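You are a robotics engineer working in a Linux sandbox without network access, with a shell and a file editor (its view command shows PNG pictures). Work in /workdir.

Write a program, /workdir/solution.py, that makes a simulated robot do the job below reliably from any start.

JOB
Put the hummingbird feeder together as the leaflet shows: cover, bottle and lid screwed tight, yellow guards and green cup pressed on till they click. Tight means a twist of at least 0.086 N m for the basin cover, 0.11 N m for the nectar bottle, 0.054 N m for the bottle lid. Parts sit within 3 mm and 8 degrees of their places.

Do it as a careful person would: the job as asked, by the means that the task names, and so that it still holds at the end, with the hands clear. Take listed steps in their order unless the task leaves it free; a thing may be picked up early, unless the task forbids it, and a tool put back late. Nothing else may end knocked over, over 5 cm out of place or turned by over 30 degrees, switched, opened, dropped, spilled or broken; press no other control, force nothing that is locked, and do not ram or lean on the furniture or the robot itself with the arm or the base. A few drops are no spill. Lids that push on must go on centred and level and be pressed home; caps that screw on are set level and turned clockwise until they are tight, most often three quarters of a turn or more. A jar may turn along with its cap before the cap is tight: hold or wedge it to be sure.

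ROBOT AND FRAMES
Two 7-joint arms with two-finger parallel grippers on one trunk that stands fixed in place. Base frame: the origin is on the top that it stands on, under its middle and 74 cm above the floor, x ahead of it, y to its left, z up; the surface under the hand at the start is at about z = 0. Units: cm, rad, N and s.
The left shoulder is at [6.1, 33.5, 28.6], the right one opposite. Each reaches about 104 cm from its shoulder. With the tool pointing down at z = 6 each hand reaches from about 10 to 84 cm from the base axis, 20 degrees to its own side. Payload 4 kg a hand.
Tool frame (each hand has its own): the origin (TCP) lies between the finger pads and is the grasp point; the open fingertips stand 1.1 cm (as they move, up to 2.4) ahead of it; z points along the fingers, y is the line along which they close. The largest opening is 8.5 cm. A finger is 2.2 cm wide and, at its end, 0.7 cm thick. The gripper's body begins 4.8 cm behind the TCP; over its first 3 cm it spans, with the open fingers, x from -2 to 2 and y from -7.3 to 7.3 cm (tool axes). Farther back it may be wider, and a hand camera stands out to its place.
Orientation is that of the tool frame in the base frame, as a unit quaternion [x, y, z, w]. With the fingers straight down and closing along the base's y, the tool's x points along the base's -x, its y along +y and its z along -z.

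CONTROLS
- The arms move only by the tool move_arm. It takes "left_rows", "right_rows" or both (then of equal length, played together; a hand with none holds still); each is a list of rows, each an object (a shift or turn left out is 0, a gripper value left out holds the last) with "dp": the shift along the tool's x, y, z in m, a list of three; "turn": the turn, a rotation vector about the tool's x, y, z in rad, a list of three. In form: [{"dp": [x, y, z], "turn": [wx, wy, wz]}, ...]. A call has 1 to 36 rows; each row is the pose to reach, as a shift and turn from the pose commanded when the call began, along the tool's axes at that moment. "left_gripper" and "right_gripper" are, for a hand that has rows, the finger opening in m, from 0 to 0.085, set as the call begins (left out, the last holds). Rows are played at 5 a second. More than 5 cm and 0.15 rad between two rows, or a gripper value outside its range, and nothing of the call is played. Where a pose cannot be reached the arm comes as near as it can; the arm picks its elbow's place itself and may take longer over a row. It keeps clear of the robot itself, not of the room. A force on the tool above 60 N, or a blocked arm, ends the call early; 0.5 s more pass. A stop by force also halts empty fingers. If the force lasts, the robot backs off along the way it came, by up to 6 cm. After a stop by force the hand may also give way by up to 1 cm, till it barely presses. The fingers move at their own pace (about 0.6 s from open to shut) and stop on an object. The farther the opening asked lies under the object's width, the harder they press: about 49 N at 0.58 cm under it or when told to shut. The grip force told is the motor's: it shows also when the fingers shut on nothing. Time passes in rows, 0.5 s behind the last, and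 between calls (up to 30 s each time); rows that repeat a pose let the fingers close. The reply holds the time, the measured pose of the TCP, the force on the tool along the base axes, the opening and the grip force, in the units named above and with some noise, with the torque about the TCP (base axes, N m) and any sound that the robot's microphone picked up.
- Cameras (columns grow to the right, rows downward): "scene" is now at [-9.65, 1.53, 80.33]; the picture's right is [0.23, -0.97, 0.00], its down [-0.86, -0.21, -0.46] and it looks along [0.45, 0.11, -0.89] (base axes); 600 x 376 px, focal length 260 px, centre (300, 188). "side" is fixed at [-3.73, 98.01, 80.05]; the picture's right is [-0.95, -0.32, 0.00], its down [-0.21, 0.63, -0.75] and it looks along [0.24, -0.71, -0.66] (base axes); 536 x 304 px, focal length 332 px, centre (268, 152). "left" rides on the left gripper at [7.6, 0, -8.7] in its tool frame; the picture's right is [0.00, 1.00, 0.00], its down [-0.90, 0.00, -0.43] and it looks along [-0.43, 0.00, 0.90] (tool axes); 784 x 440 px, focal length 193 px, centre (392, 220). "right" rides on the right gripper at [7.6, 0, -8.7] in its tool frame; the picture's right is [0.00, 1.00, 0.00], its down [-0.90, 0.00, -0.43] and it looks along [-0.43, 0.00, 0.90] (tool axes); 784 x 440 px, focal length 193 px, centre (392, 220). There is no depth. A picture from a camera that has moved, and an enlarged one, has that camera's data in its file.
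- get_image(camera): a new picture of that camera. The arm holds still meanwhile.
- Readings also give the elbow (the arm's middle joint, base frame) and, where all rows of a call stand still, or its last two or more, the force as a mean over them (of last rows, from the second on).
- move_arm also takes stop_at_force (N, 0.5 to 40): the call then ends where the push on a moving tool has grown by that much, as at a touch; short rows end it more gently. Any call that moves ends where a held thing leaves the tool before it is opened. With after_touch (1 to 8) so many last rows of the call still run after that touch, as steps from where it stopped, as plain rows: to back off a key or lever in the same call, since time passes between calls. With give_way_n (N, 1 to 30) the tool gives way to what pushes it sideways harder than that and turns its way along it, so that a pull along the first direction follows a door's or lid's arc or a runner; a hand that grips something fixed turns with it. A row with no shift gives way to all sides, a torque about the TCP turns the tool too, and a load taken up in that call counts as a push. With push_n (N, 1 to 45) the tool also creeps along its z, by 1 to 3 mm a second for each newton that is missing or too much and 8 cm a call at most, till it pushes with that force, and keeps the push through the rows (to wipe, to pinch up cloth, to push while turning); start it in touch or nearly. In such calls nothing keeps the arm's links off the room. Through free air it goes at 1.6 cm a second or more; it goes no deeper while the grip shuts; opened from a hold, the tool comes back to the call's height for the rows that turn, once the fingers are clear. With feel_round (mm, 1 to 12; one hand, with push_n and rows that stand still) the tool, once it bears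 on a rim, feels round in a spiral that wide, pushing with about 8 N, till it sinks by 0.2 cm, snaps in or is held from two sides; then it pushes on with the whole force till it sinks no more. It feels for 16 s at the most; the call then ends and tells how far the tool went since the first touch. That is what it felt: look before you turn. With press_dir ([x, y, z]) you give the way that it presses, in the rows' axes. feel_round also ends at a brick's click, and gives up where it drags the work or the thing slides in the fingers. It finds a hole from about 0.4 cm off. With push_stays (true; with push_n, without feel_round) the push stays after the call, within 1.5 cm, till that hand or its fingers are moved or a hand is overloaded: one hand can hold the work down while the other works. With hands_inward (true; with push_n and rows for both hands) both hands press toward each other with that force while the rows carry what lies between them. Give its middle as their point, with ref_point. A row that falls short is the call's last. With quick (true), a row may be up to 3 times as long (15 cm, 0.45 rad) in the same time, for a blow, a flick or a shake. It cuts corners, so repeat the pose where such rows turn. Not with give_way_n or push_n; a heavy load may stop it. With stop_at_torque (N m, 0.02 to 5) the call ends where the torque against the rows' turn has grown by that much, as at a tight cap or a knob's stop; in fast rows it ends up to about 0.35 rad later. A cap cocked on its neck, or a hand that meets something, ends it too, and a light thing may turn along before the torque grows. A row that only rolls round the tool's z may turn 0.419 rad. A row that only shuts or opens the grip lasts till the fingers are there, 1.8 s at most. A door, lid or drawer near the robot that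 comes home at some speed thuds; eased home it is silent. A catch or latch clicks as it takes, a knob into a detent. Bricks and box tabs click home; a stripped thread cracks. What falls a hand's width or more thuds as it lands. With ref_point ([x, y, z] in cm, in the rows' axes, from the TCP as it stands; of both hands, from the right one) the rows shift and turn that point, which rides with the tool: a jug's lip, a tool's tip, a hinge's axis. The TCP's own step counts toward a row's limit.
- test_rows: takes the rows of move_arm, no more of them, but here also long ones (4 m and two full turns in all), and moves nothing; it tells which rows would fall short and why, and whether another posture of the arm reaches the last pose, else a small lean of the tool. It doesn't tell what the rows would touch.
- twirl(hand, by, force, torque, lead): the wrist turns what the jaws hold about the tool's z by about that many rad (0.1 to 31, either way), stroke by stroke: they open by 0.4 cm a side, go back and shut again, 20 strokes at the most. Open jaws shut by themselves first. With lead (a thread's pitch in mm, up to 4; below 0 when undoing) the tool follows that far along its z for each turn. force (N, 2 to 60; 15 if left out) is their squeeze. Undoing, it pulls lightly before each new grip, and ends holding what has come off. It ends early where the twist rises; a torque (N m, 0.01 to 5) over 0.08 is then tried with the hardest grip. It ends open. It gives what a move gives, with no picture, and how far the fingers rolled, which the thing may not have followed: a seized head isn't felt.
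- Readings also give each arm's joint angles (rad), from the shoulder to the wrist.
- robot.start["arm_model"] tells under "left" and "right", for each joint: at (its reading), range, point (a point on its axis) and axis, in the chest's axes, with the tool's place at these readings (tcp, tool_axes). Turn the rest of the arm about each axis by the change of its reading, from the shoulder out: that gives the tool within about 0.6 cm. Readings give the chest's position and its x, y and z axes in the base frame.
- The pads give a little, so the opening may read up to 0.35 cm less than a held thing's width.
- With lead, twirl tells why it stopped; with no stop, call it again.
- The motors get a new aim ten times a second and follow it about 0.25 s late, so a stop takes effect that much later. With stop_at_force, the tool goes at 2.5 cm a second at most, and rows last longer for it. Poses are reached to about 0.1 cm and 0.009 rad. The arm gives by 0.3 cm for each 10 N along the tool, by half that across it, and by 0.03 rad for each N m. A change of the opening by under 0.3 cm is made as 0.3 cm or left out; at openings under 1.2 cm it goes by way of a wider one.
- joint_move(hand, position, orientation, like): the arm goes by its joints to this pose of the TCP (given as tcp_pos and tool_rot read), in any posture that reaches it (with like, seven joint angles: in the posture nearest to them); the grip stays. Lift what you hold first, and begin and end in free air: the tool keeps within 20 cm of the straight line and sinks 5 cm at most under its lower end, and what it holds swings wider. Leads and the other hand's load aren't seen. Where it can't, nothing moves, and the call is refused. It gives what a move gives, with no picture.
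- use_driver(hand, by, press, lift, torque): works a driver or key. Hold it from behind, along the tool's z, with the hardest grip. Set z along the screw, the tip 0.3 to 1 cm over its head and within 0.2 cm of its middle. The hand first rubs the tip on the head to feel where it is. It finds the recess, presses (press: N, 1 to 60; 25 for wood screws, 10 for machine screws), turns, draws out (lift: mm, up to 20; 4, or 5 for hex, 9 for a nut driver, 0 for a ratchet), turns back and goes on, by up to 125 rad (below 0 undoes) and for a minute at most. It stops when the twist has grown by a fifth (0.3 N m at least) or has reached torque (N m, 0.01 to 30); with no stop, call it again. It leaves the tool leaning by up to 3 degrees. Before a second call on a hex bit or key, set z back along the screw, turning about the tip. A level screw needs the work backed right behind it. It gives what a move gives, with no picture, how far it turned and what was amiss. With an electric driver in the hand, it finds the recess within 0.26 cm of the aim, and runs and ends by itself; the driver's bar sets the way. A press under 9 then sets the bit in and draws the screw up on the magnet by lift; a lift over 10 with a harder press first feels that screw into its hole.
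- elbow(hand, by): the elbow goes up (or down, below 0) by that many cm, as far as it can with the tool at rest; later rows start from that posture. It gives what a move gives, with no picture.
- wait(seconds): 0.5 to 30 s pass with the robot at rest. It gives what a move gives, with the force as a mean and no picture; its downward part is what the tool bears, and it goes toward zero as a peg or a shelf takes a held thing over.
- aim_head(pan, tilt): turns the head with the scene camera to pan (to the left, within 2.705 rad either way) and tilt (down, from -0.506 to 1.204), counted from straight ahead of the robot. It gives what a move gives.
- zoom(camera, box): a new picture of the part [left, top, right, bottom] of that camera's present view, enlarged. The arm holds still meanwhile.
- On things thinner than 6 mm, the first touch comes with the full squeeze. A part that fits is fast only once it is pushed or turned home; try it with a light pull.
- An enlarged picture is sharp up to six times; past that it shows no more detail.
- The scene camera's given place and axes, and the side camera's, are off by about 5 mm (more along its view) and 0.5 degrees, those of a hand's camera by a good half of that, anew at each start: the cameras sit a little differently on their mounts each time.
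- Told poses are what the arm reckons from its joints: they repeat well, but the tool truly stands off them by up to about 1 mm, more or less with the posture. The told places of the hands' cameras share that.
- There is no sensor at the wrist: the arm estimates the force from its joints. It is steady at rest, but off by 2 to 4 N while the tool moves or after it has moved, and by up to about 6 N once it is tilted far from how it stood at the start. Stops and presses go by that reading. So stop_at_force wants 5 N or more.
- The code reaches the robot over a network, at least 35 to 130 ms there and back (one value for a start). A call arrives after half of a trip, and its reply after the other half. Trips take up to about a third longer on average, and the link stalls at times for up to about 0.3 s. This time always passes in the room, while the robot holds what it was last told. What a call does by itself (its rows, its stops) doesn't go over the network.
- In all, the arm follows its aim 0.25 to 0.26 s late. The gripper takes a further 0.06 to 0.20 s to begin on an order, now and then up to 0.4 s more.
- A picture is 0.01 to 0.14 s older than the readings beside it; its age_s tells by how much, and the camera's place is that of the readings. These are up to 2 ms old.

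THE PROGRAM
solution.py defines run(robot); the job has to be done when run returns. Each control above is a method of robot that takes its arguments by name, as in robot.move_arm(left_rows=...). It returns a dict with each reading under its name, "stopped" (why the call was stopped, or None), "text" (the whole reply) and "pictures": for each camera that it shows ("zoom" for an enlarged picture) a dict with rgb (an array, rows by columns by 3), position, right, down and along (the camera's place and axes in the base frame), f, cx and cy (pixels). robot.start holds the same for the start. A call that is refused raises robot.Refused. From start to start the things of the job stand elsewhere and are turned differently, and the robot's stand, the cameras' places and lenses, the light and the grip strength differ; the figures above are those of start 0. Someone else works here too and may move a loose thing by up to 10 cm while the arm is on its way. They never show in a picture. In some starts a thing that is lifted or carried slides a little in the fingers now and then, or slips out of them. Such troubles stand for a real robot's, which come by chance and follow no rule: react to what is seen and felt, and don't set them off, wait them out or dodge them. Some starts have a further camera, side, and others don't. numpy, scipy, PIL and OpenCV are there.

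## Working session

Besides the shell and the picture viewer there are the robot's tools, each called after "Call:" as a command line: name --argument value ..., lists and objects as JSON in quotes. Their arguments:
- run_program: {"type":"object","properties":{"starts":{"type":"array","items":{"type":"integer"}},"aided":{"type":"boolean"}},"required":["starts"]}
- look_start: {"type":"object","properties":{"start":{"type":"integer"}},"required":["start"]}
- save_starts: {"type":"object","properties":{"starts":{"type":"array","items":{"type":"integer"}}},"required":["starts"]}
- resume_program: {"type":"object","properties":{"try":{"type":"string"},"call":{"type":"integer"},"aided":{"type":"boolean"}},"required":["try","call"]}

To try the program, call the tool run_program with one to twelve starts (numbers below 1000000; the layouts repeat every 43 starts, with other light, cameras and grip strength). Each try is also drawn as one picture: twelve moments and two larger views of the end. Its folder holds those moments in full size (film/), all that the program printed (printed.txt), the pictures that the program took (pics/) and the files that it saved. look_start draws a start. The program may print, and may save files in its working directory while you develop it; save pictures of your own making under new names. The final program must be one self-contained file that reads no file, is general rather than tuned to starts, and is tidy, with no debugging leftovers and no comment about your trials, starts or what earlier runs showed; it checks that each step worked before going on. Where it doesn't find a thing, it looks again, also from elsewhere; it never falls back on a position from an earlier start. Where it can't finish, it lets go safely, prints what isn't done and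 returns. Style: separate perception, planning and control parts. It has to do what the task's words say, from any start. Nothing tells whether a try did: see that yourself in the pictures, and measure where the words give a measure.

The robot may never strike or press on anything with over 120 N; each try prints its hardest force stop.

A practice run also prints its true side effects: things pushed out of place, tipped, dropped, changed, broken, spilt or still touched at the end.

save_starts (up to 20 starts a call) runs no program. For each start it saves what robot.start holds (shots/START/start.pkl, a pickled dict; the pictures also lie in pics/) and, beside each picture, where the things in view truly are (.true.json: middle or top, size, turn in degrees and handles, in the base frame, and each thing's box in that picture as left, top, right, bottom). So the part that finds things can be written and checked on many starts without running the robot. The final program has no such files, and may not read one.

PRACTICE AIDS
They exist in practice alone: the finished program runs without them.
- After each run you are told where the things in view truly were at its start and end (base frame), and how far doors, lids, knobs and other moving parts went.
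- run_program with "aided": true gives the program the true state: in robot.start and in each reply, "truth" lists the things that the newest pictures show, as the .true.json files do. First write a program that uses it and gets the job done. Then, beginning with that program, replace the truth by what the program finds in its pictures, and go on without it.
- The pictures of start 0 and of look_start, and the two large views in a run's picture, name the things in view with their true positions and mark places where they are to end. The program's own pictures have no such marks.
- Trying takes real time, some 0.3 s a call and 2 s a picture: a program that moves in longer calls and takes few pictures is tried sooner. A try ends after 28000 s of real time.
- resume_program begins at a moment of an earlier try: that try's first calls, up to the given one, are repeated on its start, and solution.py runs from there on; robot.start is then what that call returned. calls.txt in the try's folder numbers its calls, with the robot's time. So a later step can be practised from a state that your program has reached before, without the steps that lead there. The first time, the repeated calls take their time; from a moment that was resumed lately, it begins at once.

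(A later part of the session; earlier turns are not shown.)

```bash
cd /workdir && cat src/35_scene.py
```

```text
# ======================================================================================
# Perception: what lies where on the table
# ======================================================================================

FAIR_SCORE, GOOD_SCORE, SURE_SCORE = 0.45, 0.62, 0.75
ARM_REACH, WALL_GAP = 112.0, 1.5


class Scene:
    """The things found so far. Those in mounted make up the feeder, basin first."""

    def __init__(self, shoulders):
        self.shoulders = shoulders
        self.things, self.mounted = [], []
        self.held = None
        self.leaflet, self.table = None, None
        self.refuted = []

    def loose(self, kind):
        return [t for t in self.things if t.kind is kind and t not in self.mounted and t is not self.held]

    def fitted(self, kind):
        return [t for t in self.mounted if t.kind is kind]

    def missing(self):
        return [kind for kind in KINDS if sum(t.kind is kind for t in self.things) < kind.count]

    def obstacles(self):
        return [t for t in self.things if t is not self.held]

    def refute(self, thing):
        """Forgets a thing; the like of it will need more proof at that place."""
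        self.things = [t for t in self.things if t is not thing]
        self.refuted.append(thing)

    def find_furniture(self, views):
        """Finds the leaflet and the table, and tells whether it did."""
        if self.leaflet is None:
            self.leaflet = find_leaflet(views, ARM_REACH)
        if self.leaflet is not None:
            for view in views:
                self.hide_leaflet(view)
            self.table = find_table(views, self.leaflet)
        return self.table is not None

    def outside(self, points):
        """How far points lie beyond the table's edges, seen from above."""
        return (np.abs(apply(inverse(self.table), points)[..., :2]) - TABLE_HALVES).max(axis=-1)

    def wall_distance(self, points):
        """A wall may rise just behind each edge of the table but the one that the leaflet faces."""
        if self.table is None:
            return np.full(points.shape[:-1], np.inf)
        x, y, _ = np.moveaxis(apply(inverse(self.table), points), -1, 0)
        return np.minimum(TABLE_HALVES[0] - x, TABLE_HALVES[1] - np.abs(y)) + WALL_GAP

    def leaflet_distance(self, points):
        if self.leaflet is None:
            return np.full(points.shape[:-1], np.inf)
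        x, y, z = np.moveaxis(apply(inverse(self.leaflet), points), -1, 0)
        slope = unit(LEAFLET_RISE)
        profile = np.max([z * slope[0] - x * slope[2], z - LEAFLET_RISE[2], x - LEAFLET_DEPTH], axis=0)
        beside = np.abs(y) - LEAFLET_HALF_WIDTH
        return np.hypot(np.maximum(profile, 0), np.maximum(beside, 0)) + np.minimum(np.maximum(profile, beside), 0)

    def hide_leaflet(self, view):
        if self.leaflet is not None:
            view.hide([np.vstack([LEAFLET_FACE, LEAFLET_FOOT])], self.leaflet, 0.015)

    def update(self, view, middle, radius, wanted=None):
        """Refits the loose things within a circle, and seeks those that are missing or have been moved;
        the wanted one even if little of its place shows. Returns the things that the view bears out."""
        view = view.without(self.mounted + [self.held] * bool(self.held), 0.015)
        borne_out, doubted = self.refit(view, middle, radius, wanted)
        return borne_out + self.seek(view, middle, radius + 8, doubted)

    def refit(self, view, middle, radius, wanted=None):
        """Refits the things that rest within a circle. Returns those borne out and those in doubt."""
        borne_out, doubted = [], []
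        for thing in [t for kind in KINDS for t in self.loose(kind) if norm((t.middle - middle)[:2]) < radius]:
            if thing.astray:
                continue
            again = fit_resting(view, thing.kind, thing.pose, 0.6)
            if thing is wanted and again.score < SURE_SCORE:
                again = best_of([again, fit_resting(view, thing.kind, thing.pose, 2.0)])
            alone = all(t.kind is not thing.kind or t.floor_distance(again.middle) > 0 for t in borne_out)
            if alone and again.score > (GOOD_SCORE if thing is wanted else SURE_SCORE):
                thing.pose = again.pose
                borne_out.append(thing)
            elif thing is wanted or view.share_seen(thing) > 0.8:
                doubted.append(thing)
        return borne_out, doubted

    def seek(self, view, middle, radius, doubted):
        """Seeks missing things, and doubted ones anew, within a circle. Returns those that it finds."""
        finds = []
        for kind in KINDS:
            if kind not in self.missing() and all(t.kind is not kind for t in doubted):
                continue
            for found in detect(view, kind, middle, radius, lambda spots: self.vacant(kind, spots, doubted)):
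                former = min((t for t in doubted if t.kind is kind), default=None,
                             key=lambda t: norm(t.middle - found.middle))
                near = former and norm(former.middle - found.middle) < 3
                if found.score < (GOOD_SCORE if near else SURE_SCORE):
                    continue
                if not self.vacant(kind, found.middle[None], doubted)[0]:
                    continue
                if near or former and kind not in self.missing():
                    doubted.remove(former)
                    former.move_to(found.pose)
                    former.examined = False
                    finds.append(former)
                elif kind in self.missing():
                    self.things.append(found)
                    finds.append(found)
        return finds

    def survey(self, fresh, older):
        """Takes stock of the loose things anew, the large ones first. What was known and what the fresh
        views suggest is weighed in all views, and the guesses best borne out are kept."""
        known = [t for kind in KINDS for t in self.loose(kind)]
        self.things = [t for t in self.things if t not in known]
        for kinds in [KINDS[:3]] + [(kind,) for kind in KINDS[3:]]:
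            if not set(kinds) & set(self.missing()):
                continue
            in_the_way = [t for t in self.things if (t.kind, *kinds) != (BLOCK, SEAL)]
            views = [view.without(in_the_way, 0.004) for view in fresh + older]
            guesses = []
            for kind in [kind for kind in kinds if kind in self.missing()]:
                guesses += [(t, 0.3) for t in known if t.kind is kind]
                for view in views[:len(fresh)]:
                    found = detect(view, kind, self.table[:3, 3], norm(TABLE_HALVES), lambda s: self.vacant(kind, s))
                    guesses += [(t, 0.0) for t in found if t.score > GOOD_SCORE]
            things = [weigh(views, guess) for guess, _ in guesses]
            for thing, (_, credit) in zip(things, guesses):
                thing.score += credit - 0.6 * sum(t.kind is thing.kind and norm(t.middle - thing.middle) < 2
                                                  for t in self.refuted)
            for thing in sorted(things, key=lambda t: -t.score):
                wanted = thing.score > 0.2 and thing.kind in self.missing()
                if wanted and self.vacant(thing.kind, thing.middle[None], (), 1)[0]:
                    self.things.append(thing)

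    def likely_spots(self, views, kind, middle, radius):
        """Where two views from above suggest that a part of the kind has fallen; best first."""
        for view in views:
            self.refit(view.without(self.mounted, 0.015), middle, radius)
        views = [view.without(self.alike(kind), 0.006) for view in views]
        top = max([1.5] + [t.place[2] + t.kind.height for t in self.mounted if t.kind.radius > 6])
        heights = np.arange(0.3, top + kind.blob[0] + 0.5, 0.4)
        spots = spot_raised_blobs(views, kind, middle, radius, heights)
        return spots[self.outside(spots) < 0]

    def examine(self, views, kind, spot):
        """The part of the kind that two close views show near a spot, lying any way."""
        views = [view.without(self.alike(kind), 0.006).without(self.things, 0.004, spot[2] + 0.5) for view in views]
        found = fit_astray(views, kind, spot)
        found.come_to_rest()
        return found

    def alike(self, kind):
        return [t for t in self.things if t.kind.colour == kind.colour]

    def vacant(self, kind, spots, doubted=(), margin=0.0):
        """Whether a part of the kind could lie at the spots, by a margin away from the like of it."""
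        free = (self.outside(spots) < 0) & (self.leaflet_distance(spots) > 0)
        for other in self.obstacles():
            if other not in doubted and {kind, other.kind} != {SEAL, BLOCK}:
                free &= other.floor_distance(spots) > margin * (other.kind is kind)
        if kind is SEAL:
            blocks = [norm((spots - block.place)[:, :2]) < 2.5 for block in self.loose(BLOCK)]
            free &= np.any(blocks, axis=0) == (spots[:, 2] > 1)
        return free

    @property
    def site(self):
        """The feeder's middle, on the table's level."""
        return self.mounted[0].place * (1, 1, 0)

    @property
    def tower(self):
        """The parts that stand on the cover's neck and hide it."""
        return [t for t in self.mounted if t.kind in (BOTTLE, LID, MOAT)]

    def add_to_feeder(self, thing):
        seat = min(self.seats(thing.kind), key=lambda place: norm(place - thing.place))
        thing.pose = standing(seat, yaw_of(thing.pose), thing.kind.seat)
        self.mounted.append(thing)

    def ports(self):
        """The places of the four ports, on the table's level."""
        yaw = yaw_of(self.fitted(COVER)[0].pose)
        return [self.site + PORT_RADIUS * heading(yaw + i * np.pi / 2) for i in range(4)]

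    def pegs(self):
        """What else may stand up from the feeder: its ports, and the moat while its place isn't known."""
        pegs = [Thing(PEG, standing(place, z=COVER.seat)) for place in self.ports()] if self.fitted(COVER) else []
        if self.fitted(LID) and MOAT in self.missing():
            pegs.append(Thing(MOAT, standing(self.site, z=MOAT.seat)))
        return pegs

    def seats(self, kind):
        """The places on the feeder, on the table's level, that still lack a part of the kind."""
        places = self.ports() if kind.count > 1 else [self.site]
        return [p for p in places if all(norm((t.place - p)[:2]) > 1 for t in self.fitted(kind))]

    def fit_seated(self, view, thing):
        """Fits a part that has just been put on, at the height of its seat."""
        seat = min(self.seats(thing.kind), key=lambda place: norm(place - thing.place))
        if thing.kind is RING:
            return self.fit_ring(view, seat)
        return fit_resting(view, thing.kind, standing(seat, yaw_of(thing.pose), thing.kind.seat), 0.5)

    def seated(self, thing):
        """Whether a thing sits in one of the places that lack it."""
        off = min(norm((thing.place - place)[:2]) for place in self.seats(thing.kind))
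        return off < 0.35 and abs(thing.place[2] - thing.kind.seat) < 0.3 and tilt_of(thing.pose) < 0.12

    def feeder(self):
        """The foot of the feeder as far as it is put together, as one thing."""
        basin = self.mounted[0]
        if self.fitted(BOTTLE):
            return Thing(CLOSED_BASIN, basin.pose)
        if not self.fitted(COVER):
            return Thing(RINGED_BASIN if self.fitted(RING) else BASIN, basin.pose)
        pose = standing(self.site, yaw_of(self.fitted(COVER)[0].pose))
        rim, neck, ports = ([piece + COVER.seat * UP for piece in pieces] for _, pieces in COVER.layers)
        layers = [("red", rim + [HUB]), ("dark", neck)]
        covered = {kind: [any(norm((t.place - place)[:2]) < 1 for t in self.fitted(kind)) for place in self.ports()]
                   for kind in (FLOWER, GUARD)}
        pegs = [np.maximum(port, (-np.inf, -np.inf, GUARD.seat * flower))
                for port, flower, guard in zip(ports, covered[FLOWER], covered[GUARD]) if not guard]
        guards = repeated(GUARD.pieces[0] + (PORT_RADIUS, 0, GUARD.seat), 4)
        guards = [piece for piece, there in zip(guards, covered[GUARD]) if there]
        layers += [layer for layer in (("shade", pegs), ("yellow", guards)) if layer[1]]
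        return Thing(Kind("feeder", layers, COVER.solids, CLOSED_BASIN.blob, period=COVER.period), pose)

    def track_feeder(self, view, turned=False):
        """Refits the feeder, or seeks it if it has been moved or turned. Tells whether it was found."""
        feeder = self.feeder()
        found = None if turned else fit_resting(view, feeder.kind, feeder.pose, 0.5)
        if turned or found.score < GOOD_SCORE:
            others = [fit_any_turn(view, feeder.kind, feeder.place, 0, 0, yaw_of(feeder.pose))] + [found] * (not turned)
            if others[0].score < GOOD_SCORE:
                others += detect(view, feeder.kind, feeder.place, 14, lambda s: self.outside(s) < 0, yaw_of(feeder.pose))
            found = best_of(others)
        if found.score < FAIR_SCORE:
            return False
        before = feeder.pose
        feeder.move_to(found.pose)
        self.carry_feeder(feeder.pose @ inverse(before))
        return True

    def track_top(self, view):
        """Refits the feeder by its topmost part, the bottle or the lid. Tells whether that shows."""
        top = self.mounted[-1]
        found = fit_resting(view, BOTTLE_MOUTH if top.kind is BOTTLE else top.kind, top.pose, 0.6)
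        if found.score > FAIR_SCORE:
            self.carry_feeder(shift(*found.place - top.place))
        return found.score > FAIR_SCORE

    def carry_feeder(self, motion):
        for thing in self.mounted:
            thing.pose = motion @ thing.pose

    def fit_ring(self, view, place):
        others = [t for t in self.mounted if t.kind not in (BASIN, RING, FLOWER, GUARD)]
        return fit_any_turn(view.without(others + [Thing(BASIN, self.mounted[0].pose)], 0.004), RING, place, 0, RING.seat)

    def track_ring(self, view):
        """Refits the perch ring round the basin. Tells by how much it has turned, or None if it doesn't show."""
        ring = self.fitted(RING)[0]
        found = self.fit_ring(view, ring.place)
        if found.score < 0.3:
            return None
        before = yaw_of(ring.pose)
        ring.move_to(found.pose)
        return wrap(yaw_of(ring.pose) - before)
```

```bash
cd /workdir && cat src/40_kin.py && sed -n 1,300p src/45_planner.py
```

```text
# ======================================================================================
# Planning: arm kinematics
# ======================================================================================

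LINK_RADIUS = 5.0


def spin(axis, angles):
    """Rotation matrices about one axis for a vector of angles."""
    k = np.cross(np.eye(3), axis)
    return np.eye(3) + np.sin(angles)[:, None, None] * k + (1 - np.cos(angles))[:, None, None] * (k @ k)


class Kinematics:
    """Forward and inverse kinematics of one arm, for many postures at once."""

    def __init__(self, model, chest):
        self.limits = np.array(model["range"])
        self.axes, self.points = np.zeros((7, 3)), np.zeros((7, 3))
        undo = chest
        for i, reading in enumerate(model["at"]):
            self.axes[i] = unit(undo[:3, :3] @ model["axis"][i])
            self.points[i] = apply(undo, np.array([model["point"][i]]))[0]
            undo = shift(*self.points[i]) @ turn(*(-reading * self.axes[i])) @ shift(*-self.points[i]) @ undo
        tool = shift(*model["tcp"])
        tool[:3, :3] = Rotation.from_matrix(np.transpose(model["tool_axes"])).as_matrix()
        self.tool = undo @ tool
        self.signs = np.sign(self.axes.sum(axis=1))
        self.shoulder = np.append(self.points[0, :2], self.points[1, 2])
        self.upper, self.fore, self.hand = np.diff([*self.points[[1, 3, 5], 2], self.tool[2, 3]])

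    def forward(self, q):
        """Tool poses, and the points and axes of the joints, for postures q (n x 7)."""
        q = np.atleast_2d(q)
        rot, move = np.tile(np.eye(3), (len(q), 1, 1)), np.zeros((len(q), 3))
        points, axes = [], []
        for i in range(7):
            points.append(rot @ self.points[i] + move)
            axes.append(rot @ self.axes[i])
            rot = rot @ spin(self.axes[i], q[:, i])
            move = points[-1] - rot @ self.points[i]
        carried = np.tile(np.eye(4), (len(q), 1, 1))
        carried[:, :3, :3], carried[:, :3, 3] = rot, move
        return carried @ self.tool, np.stack(points, 1), np.stack(axes, 1)

    def seed(self, poses, swivel):
        """Closed-form postures of an arm without link offsets; swivel is the third joint."""
        y, z = np.eye(3)[1:]
        wrist = poses[:, :3, 3] - self.hand * poses[:, :3, 2] - self.shoulder
        cosine = (norm(wrist) ** 2 - self.upper ** 2 - self.fore ** 2) / (2 * self.upper * self.fore)
        q4 = np.arccos(np.clip(cosine, -0.95, 0.985))
        q3 = np.broadcast_to(swivel, q4.shape)
        out = self.fore * np.sin(q4)
        side = np.clip(out * np.sin(q3) / np.maximum(norm(wrist[:, :2]), 1e-6), -1, 1)
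        q1 = azimuth(wrist) - np.arcsin(side)
        q2 = (np.arctan2(norm(wrist[:, :2]) * np.sqrt(1 - side ** 2), wrist[:, 2])
              - np.arctan2(out * np.cos(q3), self.upper + self.fore * np.cos(q4)))
        forearm = spin(z, q1) @ spin(y, q2) @ spin(z, q3) @ spin(y, q4)
        rest = np.swapaxes(forearm, 1, 2) @ poses[:, :3, :3] @ self.tool[:3, :3].T
        q5 = azimuth(rest[:, :, 2])
        bend = np.where(np.abs(q5) > 0.6 * np.pi, -1, 1)
        q5 = np.where(bend < 0, wrap(q5 + np.pi), q5)
        q6 = bend * np.arccos(np.clip(rest[:, 2, 2], -1, 1))
        q7 = azimuth((np.swapaxes(spin(z, q5) @ spin(y, q6), 1, 2) @ rest)[:, :, 0])
        return wrap(np.stack([q1, q2, q3, q4, q5, q6, q7], 1) * self.signs)

    def refine(self, q, poses, rounds=5):
        """Postures near q that reach the poses with the third joint kept, and whether they do."""
        q = np.array(q, float)
        for left in range(rounds, -1, -1):
            tools, points, axes = self.forward(q)
            slew = rotation_vector(poses[:, :3, :3] @ np.swapaxes(tools[:, :3, :3], 1, 2))
            error = np.hstack([poses[:, :3, 3] - tools[:, :3, 3], 30 * slew])
            if not left:
                return q, norm(error) < 0.15
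            jac = np.concatenate([np.cross(axes, tools[:, None, :3, 3] - points), 30 * axes], 2)
            jac[:, 2] = 0
            step = jac @ np.linalg.solve(np.swapaxes(jac, 1, 2) @ jac + 0.3 * np.eye(6), error[..., None])
            q += np.clip(step[..., 0], -0.3, 0.3)

    def capsules(self, q):
        """(End, end, radius) of the arm's base, upper arm, forearm, wrist and hand."""
        tool, joints, _ = self.forward(q)
        palm = tool[0, :3, 3] - 8 * tool[0, :3, 2]
        chain = [self.shoulder * (1, 1, 0), self.shoulder, joints[0, 3], joints[0, 5], palm]
        return [(a, b, LINK_RADIUS) for a, b in zip(chain, chain[1:])] + [(palm, palm, 10.0)]

    def roll_room(self, q, way):
        """How far the last joint can roll the tool about its z, forward (1) or back (-1)."""
        way = way * self.signs[6] * np.sign(self.tool[2, 2])
        return self.limits[6, 1] - 0.2 - way * np.asarray(q)[..., 6]

    def slack(self, q):
        """How far the postures are from the nearest joint limit."""
        return np.minimum(q - self.limits[:, 0], self.limits[:, 1] - q).min(axis=-1)


# ======================================================================================
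# Planning: grasps, places and routes
# ======================================================================================

# The trunk as capsules: foot, plate, pole and head.
TRUNK = [((0, 0, 0), (0, 0, 2), 5.0), ((-9, 0, 9.5), (4.5, 0, 9.5), 3.6), ((0, 0, 11), (-15, 0, 70), 1.8),
         ((-14, 0, 78), (-14, 0, 81), 8.0)]
# Joint angles, signs aside, with which an arm stands folded above its base, and its turn inward.
PARK = np.array([0.0, 0.05, 0.0, 0.4, 0.0, 1.95, 0.0])
PARK_TURN = {"left": 0.0, "right": 0.75}
SWIVELS = (0.0, -0.6, 0.6)
JOINT_SWEEPS = np.array([1.0, 1.0, 0.6, 0.8, 0.3, 0.3, 0.15])
LOOK_GAP = 1.5
# A grasp costs this much only where the arm has already been held up or the fingers have often missed.
HOPELESS = 12.0
PUSH_OPENING, PUSH_LENGTH, PUSH_GAP = 4.0, 7.0, 0.9
# Opened this wide, the fingers pass between the seal and the guards.
SEAL_RELEASE = 4.5
TOPPLING_TILT = np.radians(70)
LEANS = np.radians([0, 15, -15, 30, -30, 45, -45, 55, -55, 65, -65])


@dataclass
class Move:
    """A way to take a thing. The grasp is the tool's pose in the thing's frame; goal is the
    pose in which to set it down, or None if it can go straight onto the feeder."""
    hand: str
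    grasp: np.ndarray
    cost: float
    goal: np.ndarray = None


@dataclass
class Fitting:
    """How a part goes onto the feeder; heights are those of its underside.

    rim: where it first meets the feeder. landing: how low it gets once it has found its way.
    aside: how far it is held back and to one side, so that the camera sees past it.
    feel: how widely it may feel round for its way, in mm. thread: the turn that screws it home.
    press: the opening with which the fingertips press it till it clicks, and the height of that face on it.
    """
    rim: float
    landing: float
    aside: tuple
    feel: float = 0.0
    thread: float = 0.0
    press: tuple = ()

    def lookout(self, tools):
        """The poses from which to look at the seat, for tool poses over it at the table's level."""
        return shift(z=self.rim + LOOK_GAP) @ tools @ shift(-self.aside[0], self.aside[1])


FITTINGS = {
    RING: Fitting(3.45, 1.6, (7, 0)),
    COVER: Fitting(3.45, 2.97, (9, 0), feel=3, thread=2 * np.pi),
    FLOWER: Fitting(5.4, 3.8, (2.2, 0), feel=4),
    GUARD: Fitting(5.4, 4.7, (1.5, 0), feel=2, press=(0.0, 1.4)),
    SEAL: Fitting(5.5, 3.8, (4, 0)),
    BOTTLE: Fitting(5.5, 5.0, (12, 0), feel=2, thread=4 * np.pi),
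    LID: Fitting(16.7, 16.1, (6, 0), thread=2 * np.pi),
    MOAT: Fitting(18.2, 17.3, (4, 8), press=(3.9, 3.6)),
}


def over_seat(seat, grasp, yaw):
    """The upright tool pose that has the held thing's origin at the seat."""
    tool = pointing_down(seat, yaw)
    return tool @ shift(*-inverse(grasp)[:3, 3])


def opening_for(kind):
    """The opening with which the fingers pass over a part."""
    return 4.9 if kind is SEAL else kind.grip[2] + float(np.clip(0.3 * kind.grip[2], 0.85, 1.4))


def width_of(kind, grasp):
    """How wide a part is between the fingers."""
    return kind.height if abs(grasp[2, 1]) > 0.7 else kind.grip[2]


def grasp_pose(point, floor, width, yaw, lean):
    """The tool pose whose pads hold the point and stay above the floor."""
    height, sine, cosine = point[2] - floor, abs(np.sin(lean)), np.cos(lean)
    aside = min(PAD_HALF_WIDTH, (height + 0.4 * sine) / (sine + cosine)) if lean else PAD_HALF_WIDTH
    depth = min((height - (aside - 0.2) * sine) / cosine, 1.9)
    pose = pointing_down(point, yaw, lean)
    return pose @ shift(x=-np.sign(lean) * (PAD_HALF_WIDTH - aside), z=depth - tip_reach(width))


def margins(thing):
    """By how much the fingertips may stay higher than usual, to pass over what a stray part lies against."""
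    return np.arange(0, min(thing.kind.height / 2, 0.7), 0.3) if thing.astray else np.zeros(1)


def end_grasps(thing, scene):
    """The fingers pass over the end that is up."""
    kind, pose = thing.kind, thing.pose
    radius, height, width, floor = kind.grip
    if pose[2, 2] < 0:
        pose, height, floor = pose @ upside_down(kind), kind.height - height, max(kind.height - height - 0.7, 0)
    yaws = np.arange(24) * np.pi / 12
    if kind is FLOWER:
        yaws = yaws[::4]
    elif kind is RING:
        yaws = yaws[np.abs(wrap(yaws, np.pi / 2)) > 0.4]
    elif kind is SEAL and not thing.astray and thing.place[2] > 1 and scene.loose(BLOCK):
        yaws = yaw_of(scene.loose(BLOCK)[0].pose) - yaw_of(pose) + np.array([-0.5, 0.5]) * np.pi
    floors = max(floor, 0.05 - pose[2, 3]) + margins(thing)
    return [pose @ grasp_pose(height * UP + radius * heading(yaw + side * np.pi / 2), lowest, width, yaw, lean)
            for yaw in yaws for side in ((-1, 1) if radius else (1,)) for lean in LEANS for lowest in floors]


def side_grasps(thing):
    """The fingers close across the axis, or also along it on a guard, which is as long as it is wide.
    Round a thick part they may be rolled to one side."""
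    kind, axis = thing.kind, thing.pose[:3, 2]
    _, height, width, _ = kind.grip
    tools = []
    for station in {BOTTLE: (9.7, 8.2, 6.3, 4.4), GUARD: (0.95,)}.get(kind, (min(height, kind.height / 2),)):
        point = thing.place + station * axis
        for roll in (0.0, -0.3, 0.3) if width > 4 else (0.0,):
            floor = max(point[2] - kind.radius, 0) + 0.15 + (opening_for(kind) / 2 + 0.9) * abs(roll)
            rolled = shift(*point) @ turn(*roll * axis) @ shift(*-point)
            tools += [rolled @ grasp_pose(point, floor + higher, width, azimuth(axis) + yaw, lean)
                      for yaw in (0, np.pi) for lean in LEANS for higher in margins(thing)[:2]]
    if kind is GUARD:
        tools += [grasp_pose(thing.middle, thing.middle[2] - 0.6 + higher, width, azimuth(axis) + yaw, lean)
                  for yaw in (-np.pi / 2, np.pi / 2) for lean in LEANS for higher in margins(thing)[:2]]
    return tools


def face_grasps(thing):
    """The fingers take a flat part that stands on edge by its faces, near the top."""
    kind, axis = thing.kind, thing.pose[:3, 2]
    frame = shift(*thing.middle) @ turn(z=azimuth(axis)) @ turn(y=-np.arcsin(axis[2]))
    return [frame @ grasp_pose((kind.radius - 0.5) * UP, kind.radius - depth, kind.height, yaw, lean)
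            for yaw in (-np.pi / 2, np.pi / 2) for lean in LEANS[:7] for depth in (1.2, 0.8)]


def grasps(thing, scene):
    """All ways to hold a thing, as tool poses."""
    level = abs(thing.pose[2, 2])
    tools = (end_grasps(thing, scene) if level > 0.5 else []) + (side_grasps(thing) if level < 0.9 else [])
    return np.array(tools + (face_grasps(thing) if level < 0.75 and thing.kind in (FLOWER, SEAL) else []))


def laid_down(kind, grasp):
    """The attitude in which a held thing lies on its side with the tool as nearly upright as can be.
    A flat one is set on its edge with a lean."""
    tilt, height = (TOPPLING_TILT, kind.radius * np.sin(TOPPLING_TILT)) if kind.two_sided else kind.on_side
    downward = grasp[:3, 2] + 0.01 * grasp[:3, 0]
    return shift(z=height) @ turn(y=tilt) @ turn(z=-azimuth(downward))


def end_pose(kind, goal):
    """How a part comes to lie that is let go in the goal pose."""
    return standing(goal[:3, 3], yaw_of(goal)) if kind.two_sided else goal


def finger_lift(tool, kind):
    """How much higher than this pose the tool has to stay to keep its fingertips off the table."""
    spheres = finger_spheres(kind.grip[2])
    return max(0.05 - (apply(tool, spheres[:, :3])[:, 2] - spheres[:, 3]).min(), 0.0)


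def lets_down(tool, kind):
    """Whether a part can be set down on the table with the tool in this pose."""
    return lean_of(tool) < np.radians(76) and abs(tool[2, 1]) < 0.35 and finger_lift(tool, kind) < 0.9


def lean_of(tools):
    return np.arccos(np.clip(-tools[..., 2, 2], -1, 1))


def backed_off(tools, rise):
    """Tool poses raised along the way by which they are approached."""
    way = UP - tools[..., :3, 2]
    raised = tools.copy()
    raised[..., :3, 3] += rise * way / way[..., 2:]
    return raised


def hover_height(thing):
    """How far above its grasp the hand waits for a last look at a thing."""
    return 6.0 if thing.upright else 7.0


def grow_route(start, goal, aims, advance):
    """Grows trees of postures from both ends toward the aims until they meet. Returns the corners of that way, or None."""
    trees = [[start]], [[goal]]
    for number, aim in enumerate(aims):
        for tree in trees[::1 if number % 2 else -1]:
            branch = tree[np.argmin(norm((np.array([way[-1] for way in tree]) - aim) * JOINT_SWEEPS))]
            aim = advance(branch[-1], aim)
            tree.append(branch + [aim])
        if trees[0][-1][-1] is trees[1][-1][-1]:
            corners, ahead = [start], trees[0][-1][1:] + trees[1][-1][-2::-1]
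            while ahead:
                skipped = max(i for i, via in enumerate(ahead) if not i or advance(corners[-1], via) is via)
                corners, ahead = corners + [ahead[skipped]], ahead[skipped + 1:]
            return corners[1:]
    return None


class Planner:
    """Chooses among poses by reach and by room. It reads the arms' postures but moves nothing."""

    def __init__(self, scene, arms):
        self.scene, self.arms = scene, arms
        self.misses, self.nudges = [], []
        self.parked = {hand: arms[hand].kinematics.capsules(self.park_posture(hand)) for hand in HANDS}

    def park_posture(self, hand):
        return self.arms[hand].kinematics.signs * (PARK + np.eye(7)[0] * PARK_TURN[hand])

    def gaps(self, hand, q, opening, load=None, target=None):
        """For each posture, the least room around the arm.

        load: points of what the hand holds, in the tool frame.
        target: the thing that it takes or sets down, so that fingers and load may be on the table.
        """
        kinematics = self.arms[hand].kinematics
        tools, joints, _ = kinematics.forward(q)
        front = finger_spheres(opening)
        if load is not None:
            front = np.vstack([front, np.pad(load, ((0, 0), (0, 1)))])
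        local = np.vstack([front, hand_spheres(opening)])
        along = np.linspace(0, 1, 6)[:, None]
        links = [joints[:, None, a] * (1 - along) + joints[:, None, b] * along for a, b in ((1, 3), (3, 5))]
        centres = np.concatenate([apply(tools, local[:, :3]), links[0][:, 2:], links[1][:, 1:]], axis=1)
        radii = np.append(local[:, 3], np.full(9, LINK_RADIUS))
        is_front = np.arange(len(radii)) < len(front)

        room = np.minimum(self.scene.leaflet_distance(centres) - 1.5, self.scene.wall_distance(centres))
        for a, b, radius in TRUNK + self.parked[HANDS[hand == "left"]]:
            room = np.minimum(room, segment_distance(centres, np.array(a), np.array(b)) - radius - 0.8)
        base = segment_distance(centres[:, :len(local)], kinematics.shoulder * (1, 1, 0), kinematics.shoulder + 8 * UP)
        room[:, :len(local)] = np.minimum(room[:, :len(local)], base - LINK_RADIUS - 0.8)
        on_table = is_front & (centres[..., 2] - radii > -0.15) & (target is not None)
        room = np.minimum(room, np.where(on_table, np.inf, centres[..., 2]))
        for thing in self.scene.obstacles() + self.scene.pegs():
            near = norm(centres - thing.middle) - radii < thing.kind.radius + thing.kind.height / 2 + 4
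            near &= ~(is_front & (thing is target or target is not None and {thing.kind, target.kind} == {SEAL, BLOCK}))
            room[near] = np.minimum(room[near], thing.distance(centres[near]))
        return (room - radii).min(axis=1)

    def assess(self, hand, stages, opening, load=None, target=None, least=0.15):
        """Postures and costs for candidates that each pass through several tool poses.

        stages: stacks of poses, one for each stage; the postures are those of the first.
        """
        kinematics = self.arms[hand].kinematics
        postures, costs = np.zeros((len(stages[0]), 7)), np.full(len(stages[0]), np.inf)
        for swivel in SWIVELS:
            wrist = stages[0][:, :3, 3] - kinematics.hand * stages[0][:, :3, 2] - kinematics.shoulder
            chosen = np.flatnonzero((costs > 3 * abs(swivel)) & (np.abs(norm(wrist) - 48) < 27))
            if not len(chosen):
                continue
            q, first, cost = kinematics.seed(stages[0][chosen], swivel), None, np.zeros(len(chosen))
            for poses in stages:
                q, reached = kinematics.refine(q, poses[chosen])
                room, slack = self.gaps(hand, q, opening, load, target), kinematics.slack(q)
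                strain = 0.8 * np.maximum(2.5 - room, 0) + 5 * np.maximum(0.3 - slack, 0)
                strain += 4 * np.maximum(0.35 - np.abs(q[:, 5]), 0)
                for bump in self.arms[hand].bumps:
                    strain += 40 * np.maximum(0.4 - np.abs(q - bump)[:, :4].max(axis=1), 0)
                cost = np.maximum(cost, np.where(reached & (slack > 0.07) & (room > least), strain, np.inf))
                first = q if first is None else first
            better = cost + 3 * abs(swivel) < costs[chosen]
            postures[chosen[better]], costs[chosen[better]] = first[better], cost[better] + 3 * abs(swivel)
        return postures, costs

    def effort(self, hand, postures):
        """A small cost for how far the joints have to go."""
        return 0.35 * np.abs(postures - self.arms[hand].joints).max(axis=-1)

    def cheapest(self, stages, opening, extra=0.0, target=None):
        """The hand and the number of the candidate that passes through the stages best, or None."""
        costs = []
        for hand in HANDS:
            postures, strain = self.assess(hand, stages, opening, target=target)
            costs.append(strain + self.effort(hand, postures) + extra)
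        side, number = np.unravel_index(np.argmin(costs), np.shape(costs))
        return (HANDS[side], number) if np.isfinite(np.min(costs)) else None

    def takes(self, thing, hands, upright_tool=False):
        """The feasible ways to take a thing, best first."""
        tools = grasps(thing, self.scene)
        if upright_tool:
            tools = tools[lean_of(inverse(thing.pose) @ tools) < 0.01]
        if not len(tools):
            return []
        moves, extra = [], 1.5 * lean_of(tools) + 8 * np.abs(tools[:, 2, 1])
        for miss in inverse(np.reshape(self.misses, (-1, 1, 4, 4))) @ tools:
            extra += 2 * ((norm(miss[:, :3, 3]) < 1.2) & (np.abs(miss[:, 1, 1]) > 0.96))
        for hand in hands:
            stages = [backed_off(tools, share * hover_height(thing)) for share in (1, 0.4, 0)]
            postures, costs = self.assess(hand, stages, opening_for(thing.kind), None, thing, -0.1 if thing.astray else 0.15)
            costs += self.effort(hand, postures) + extra
```

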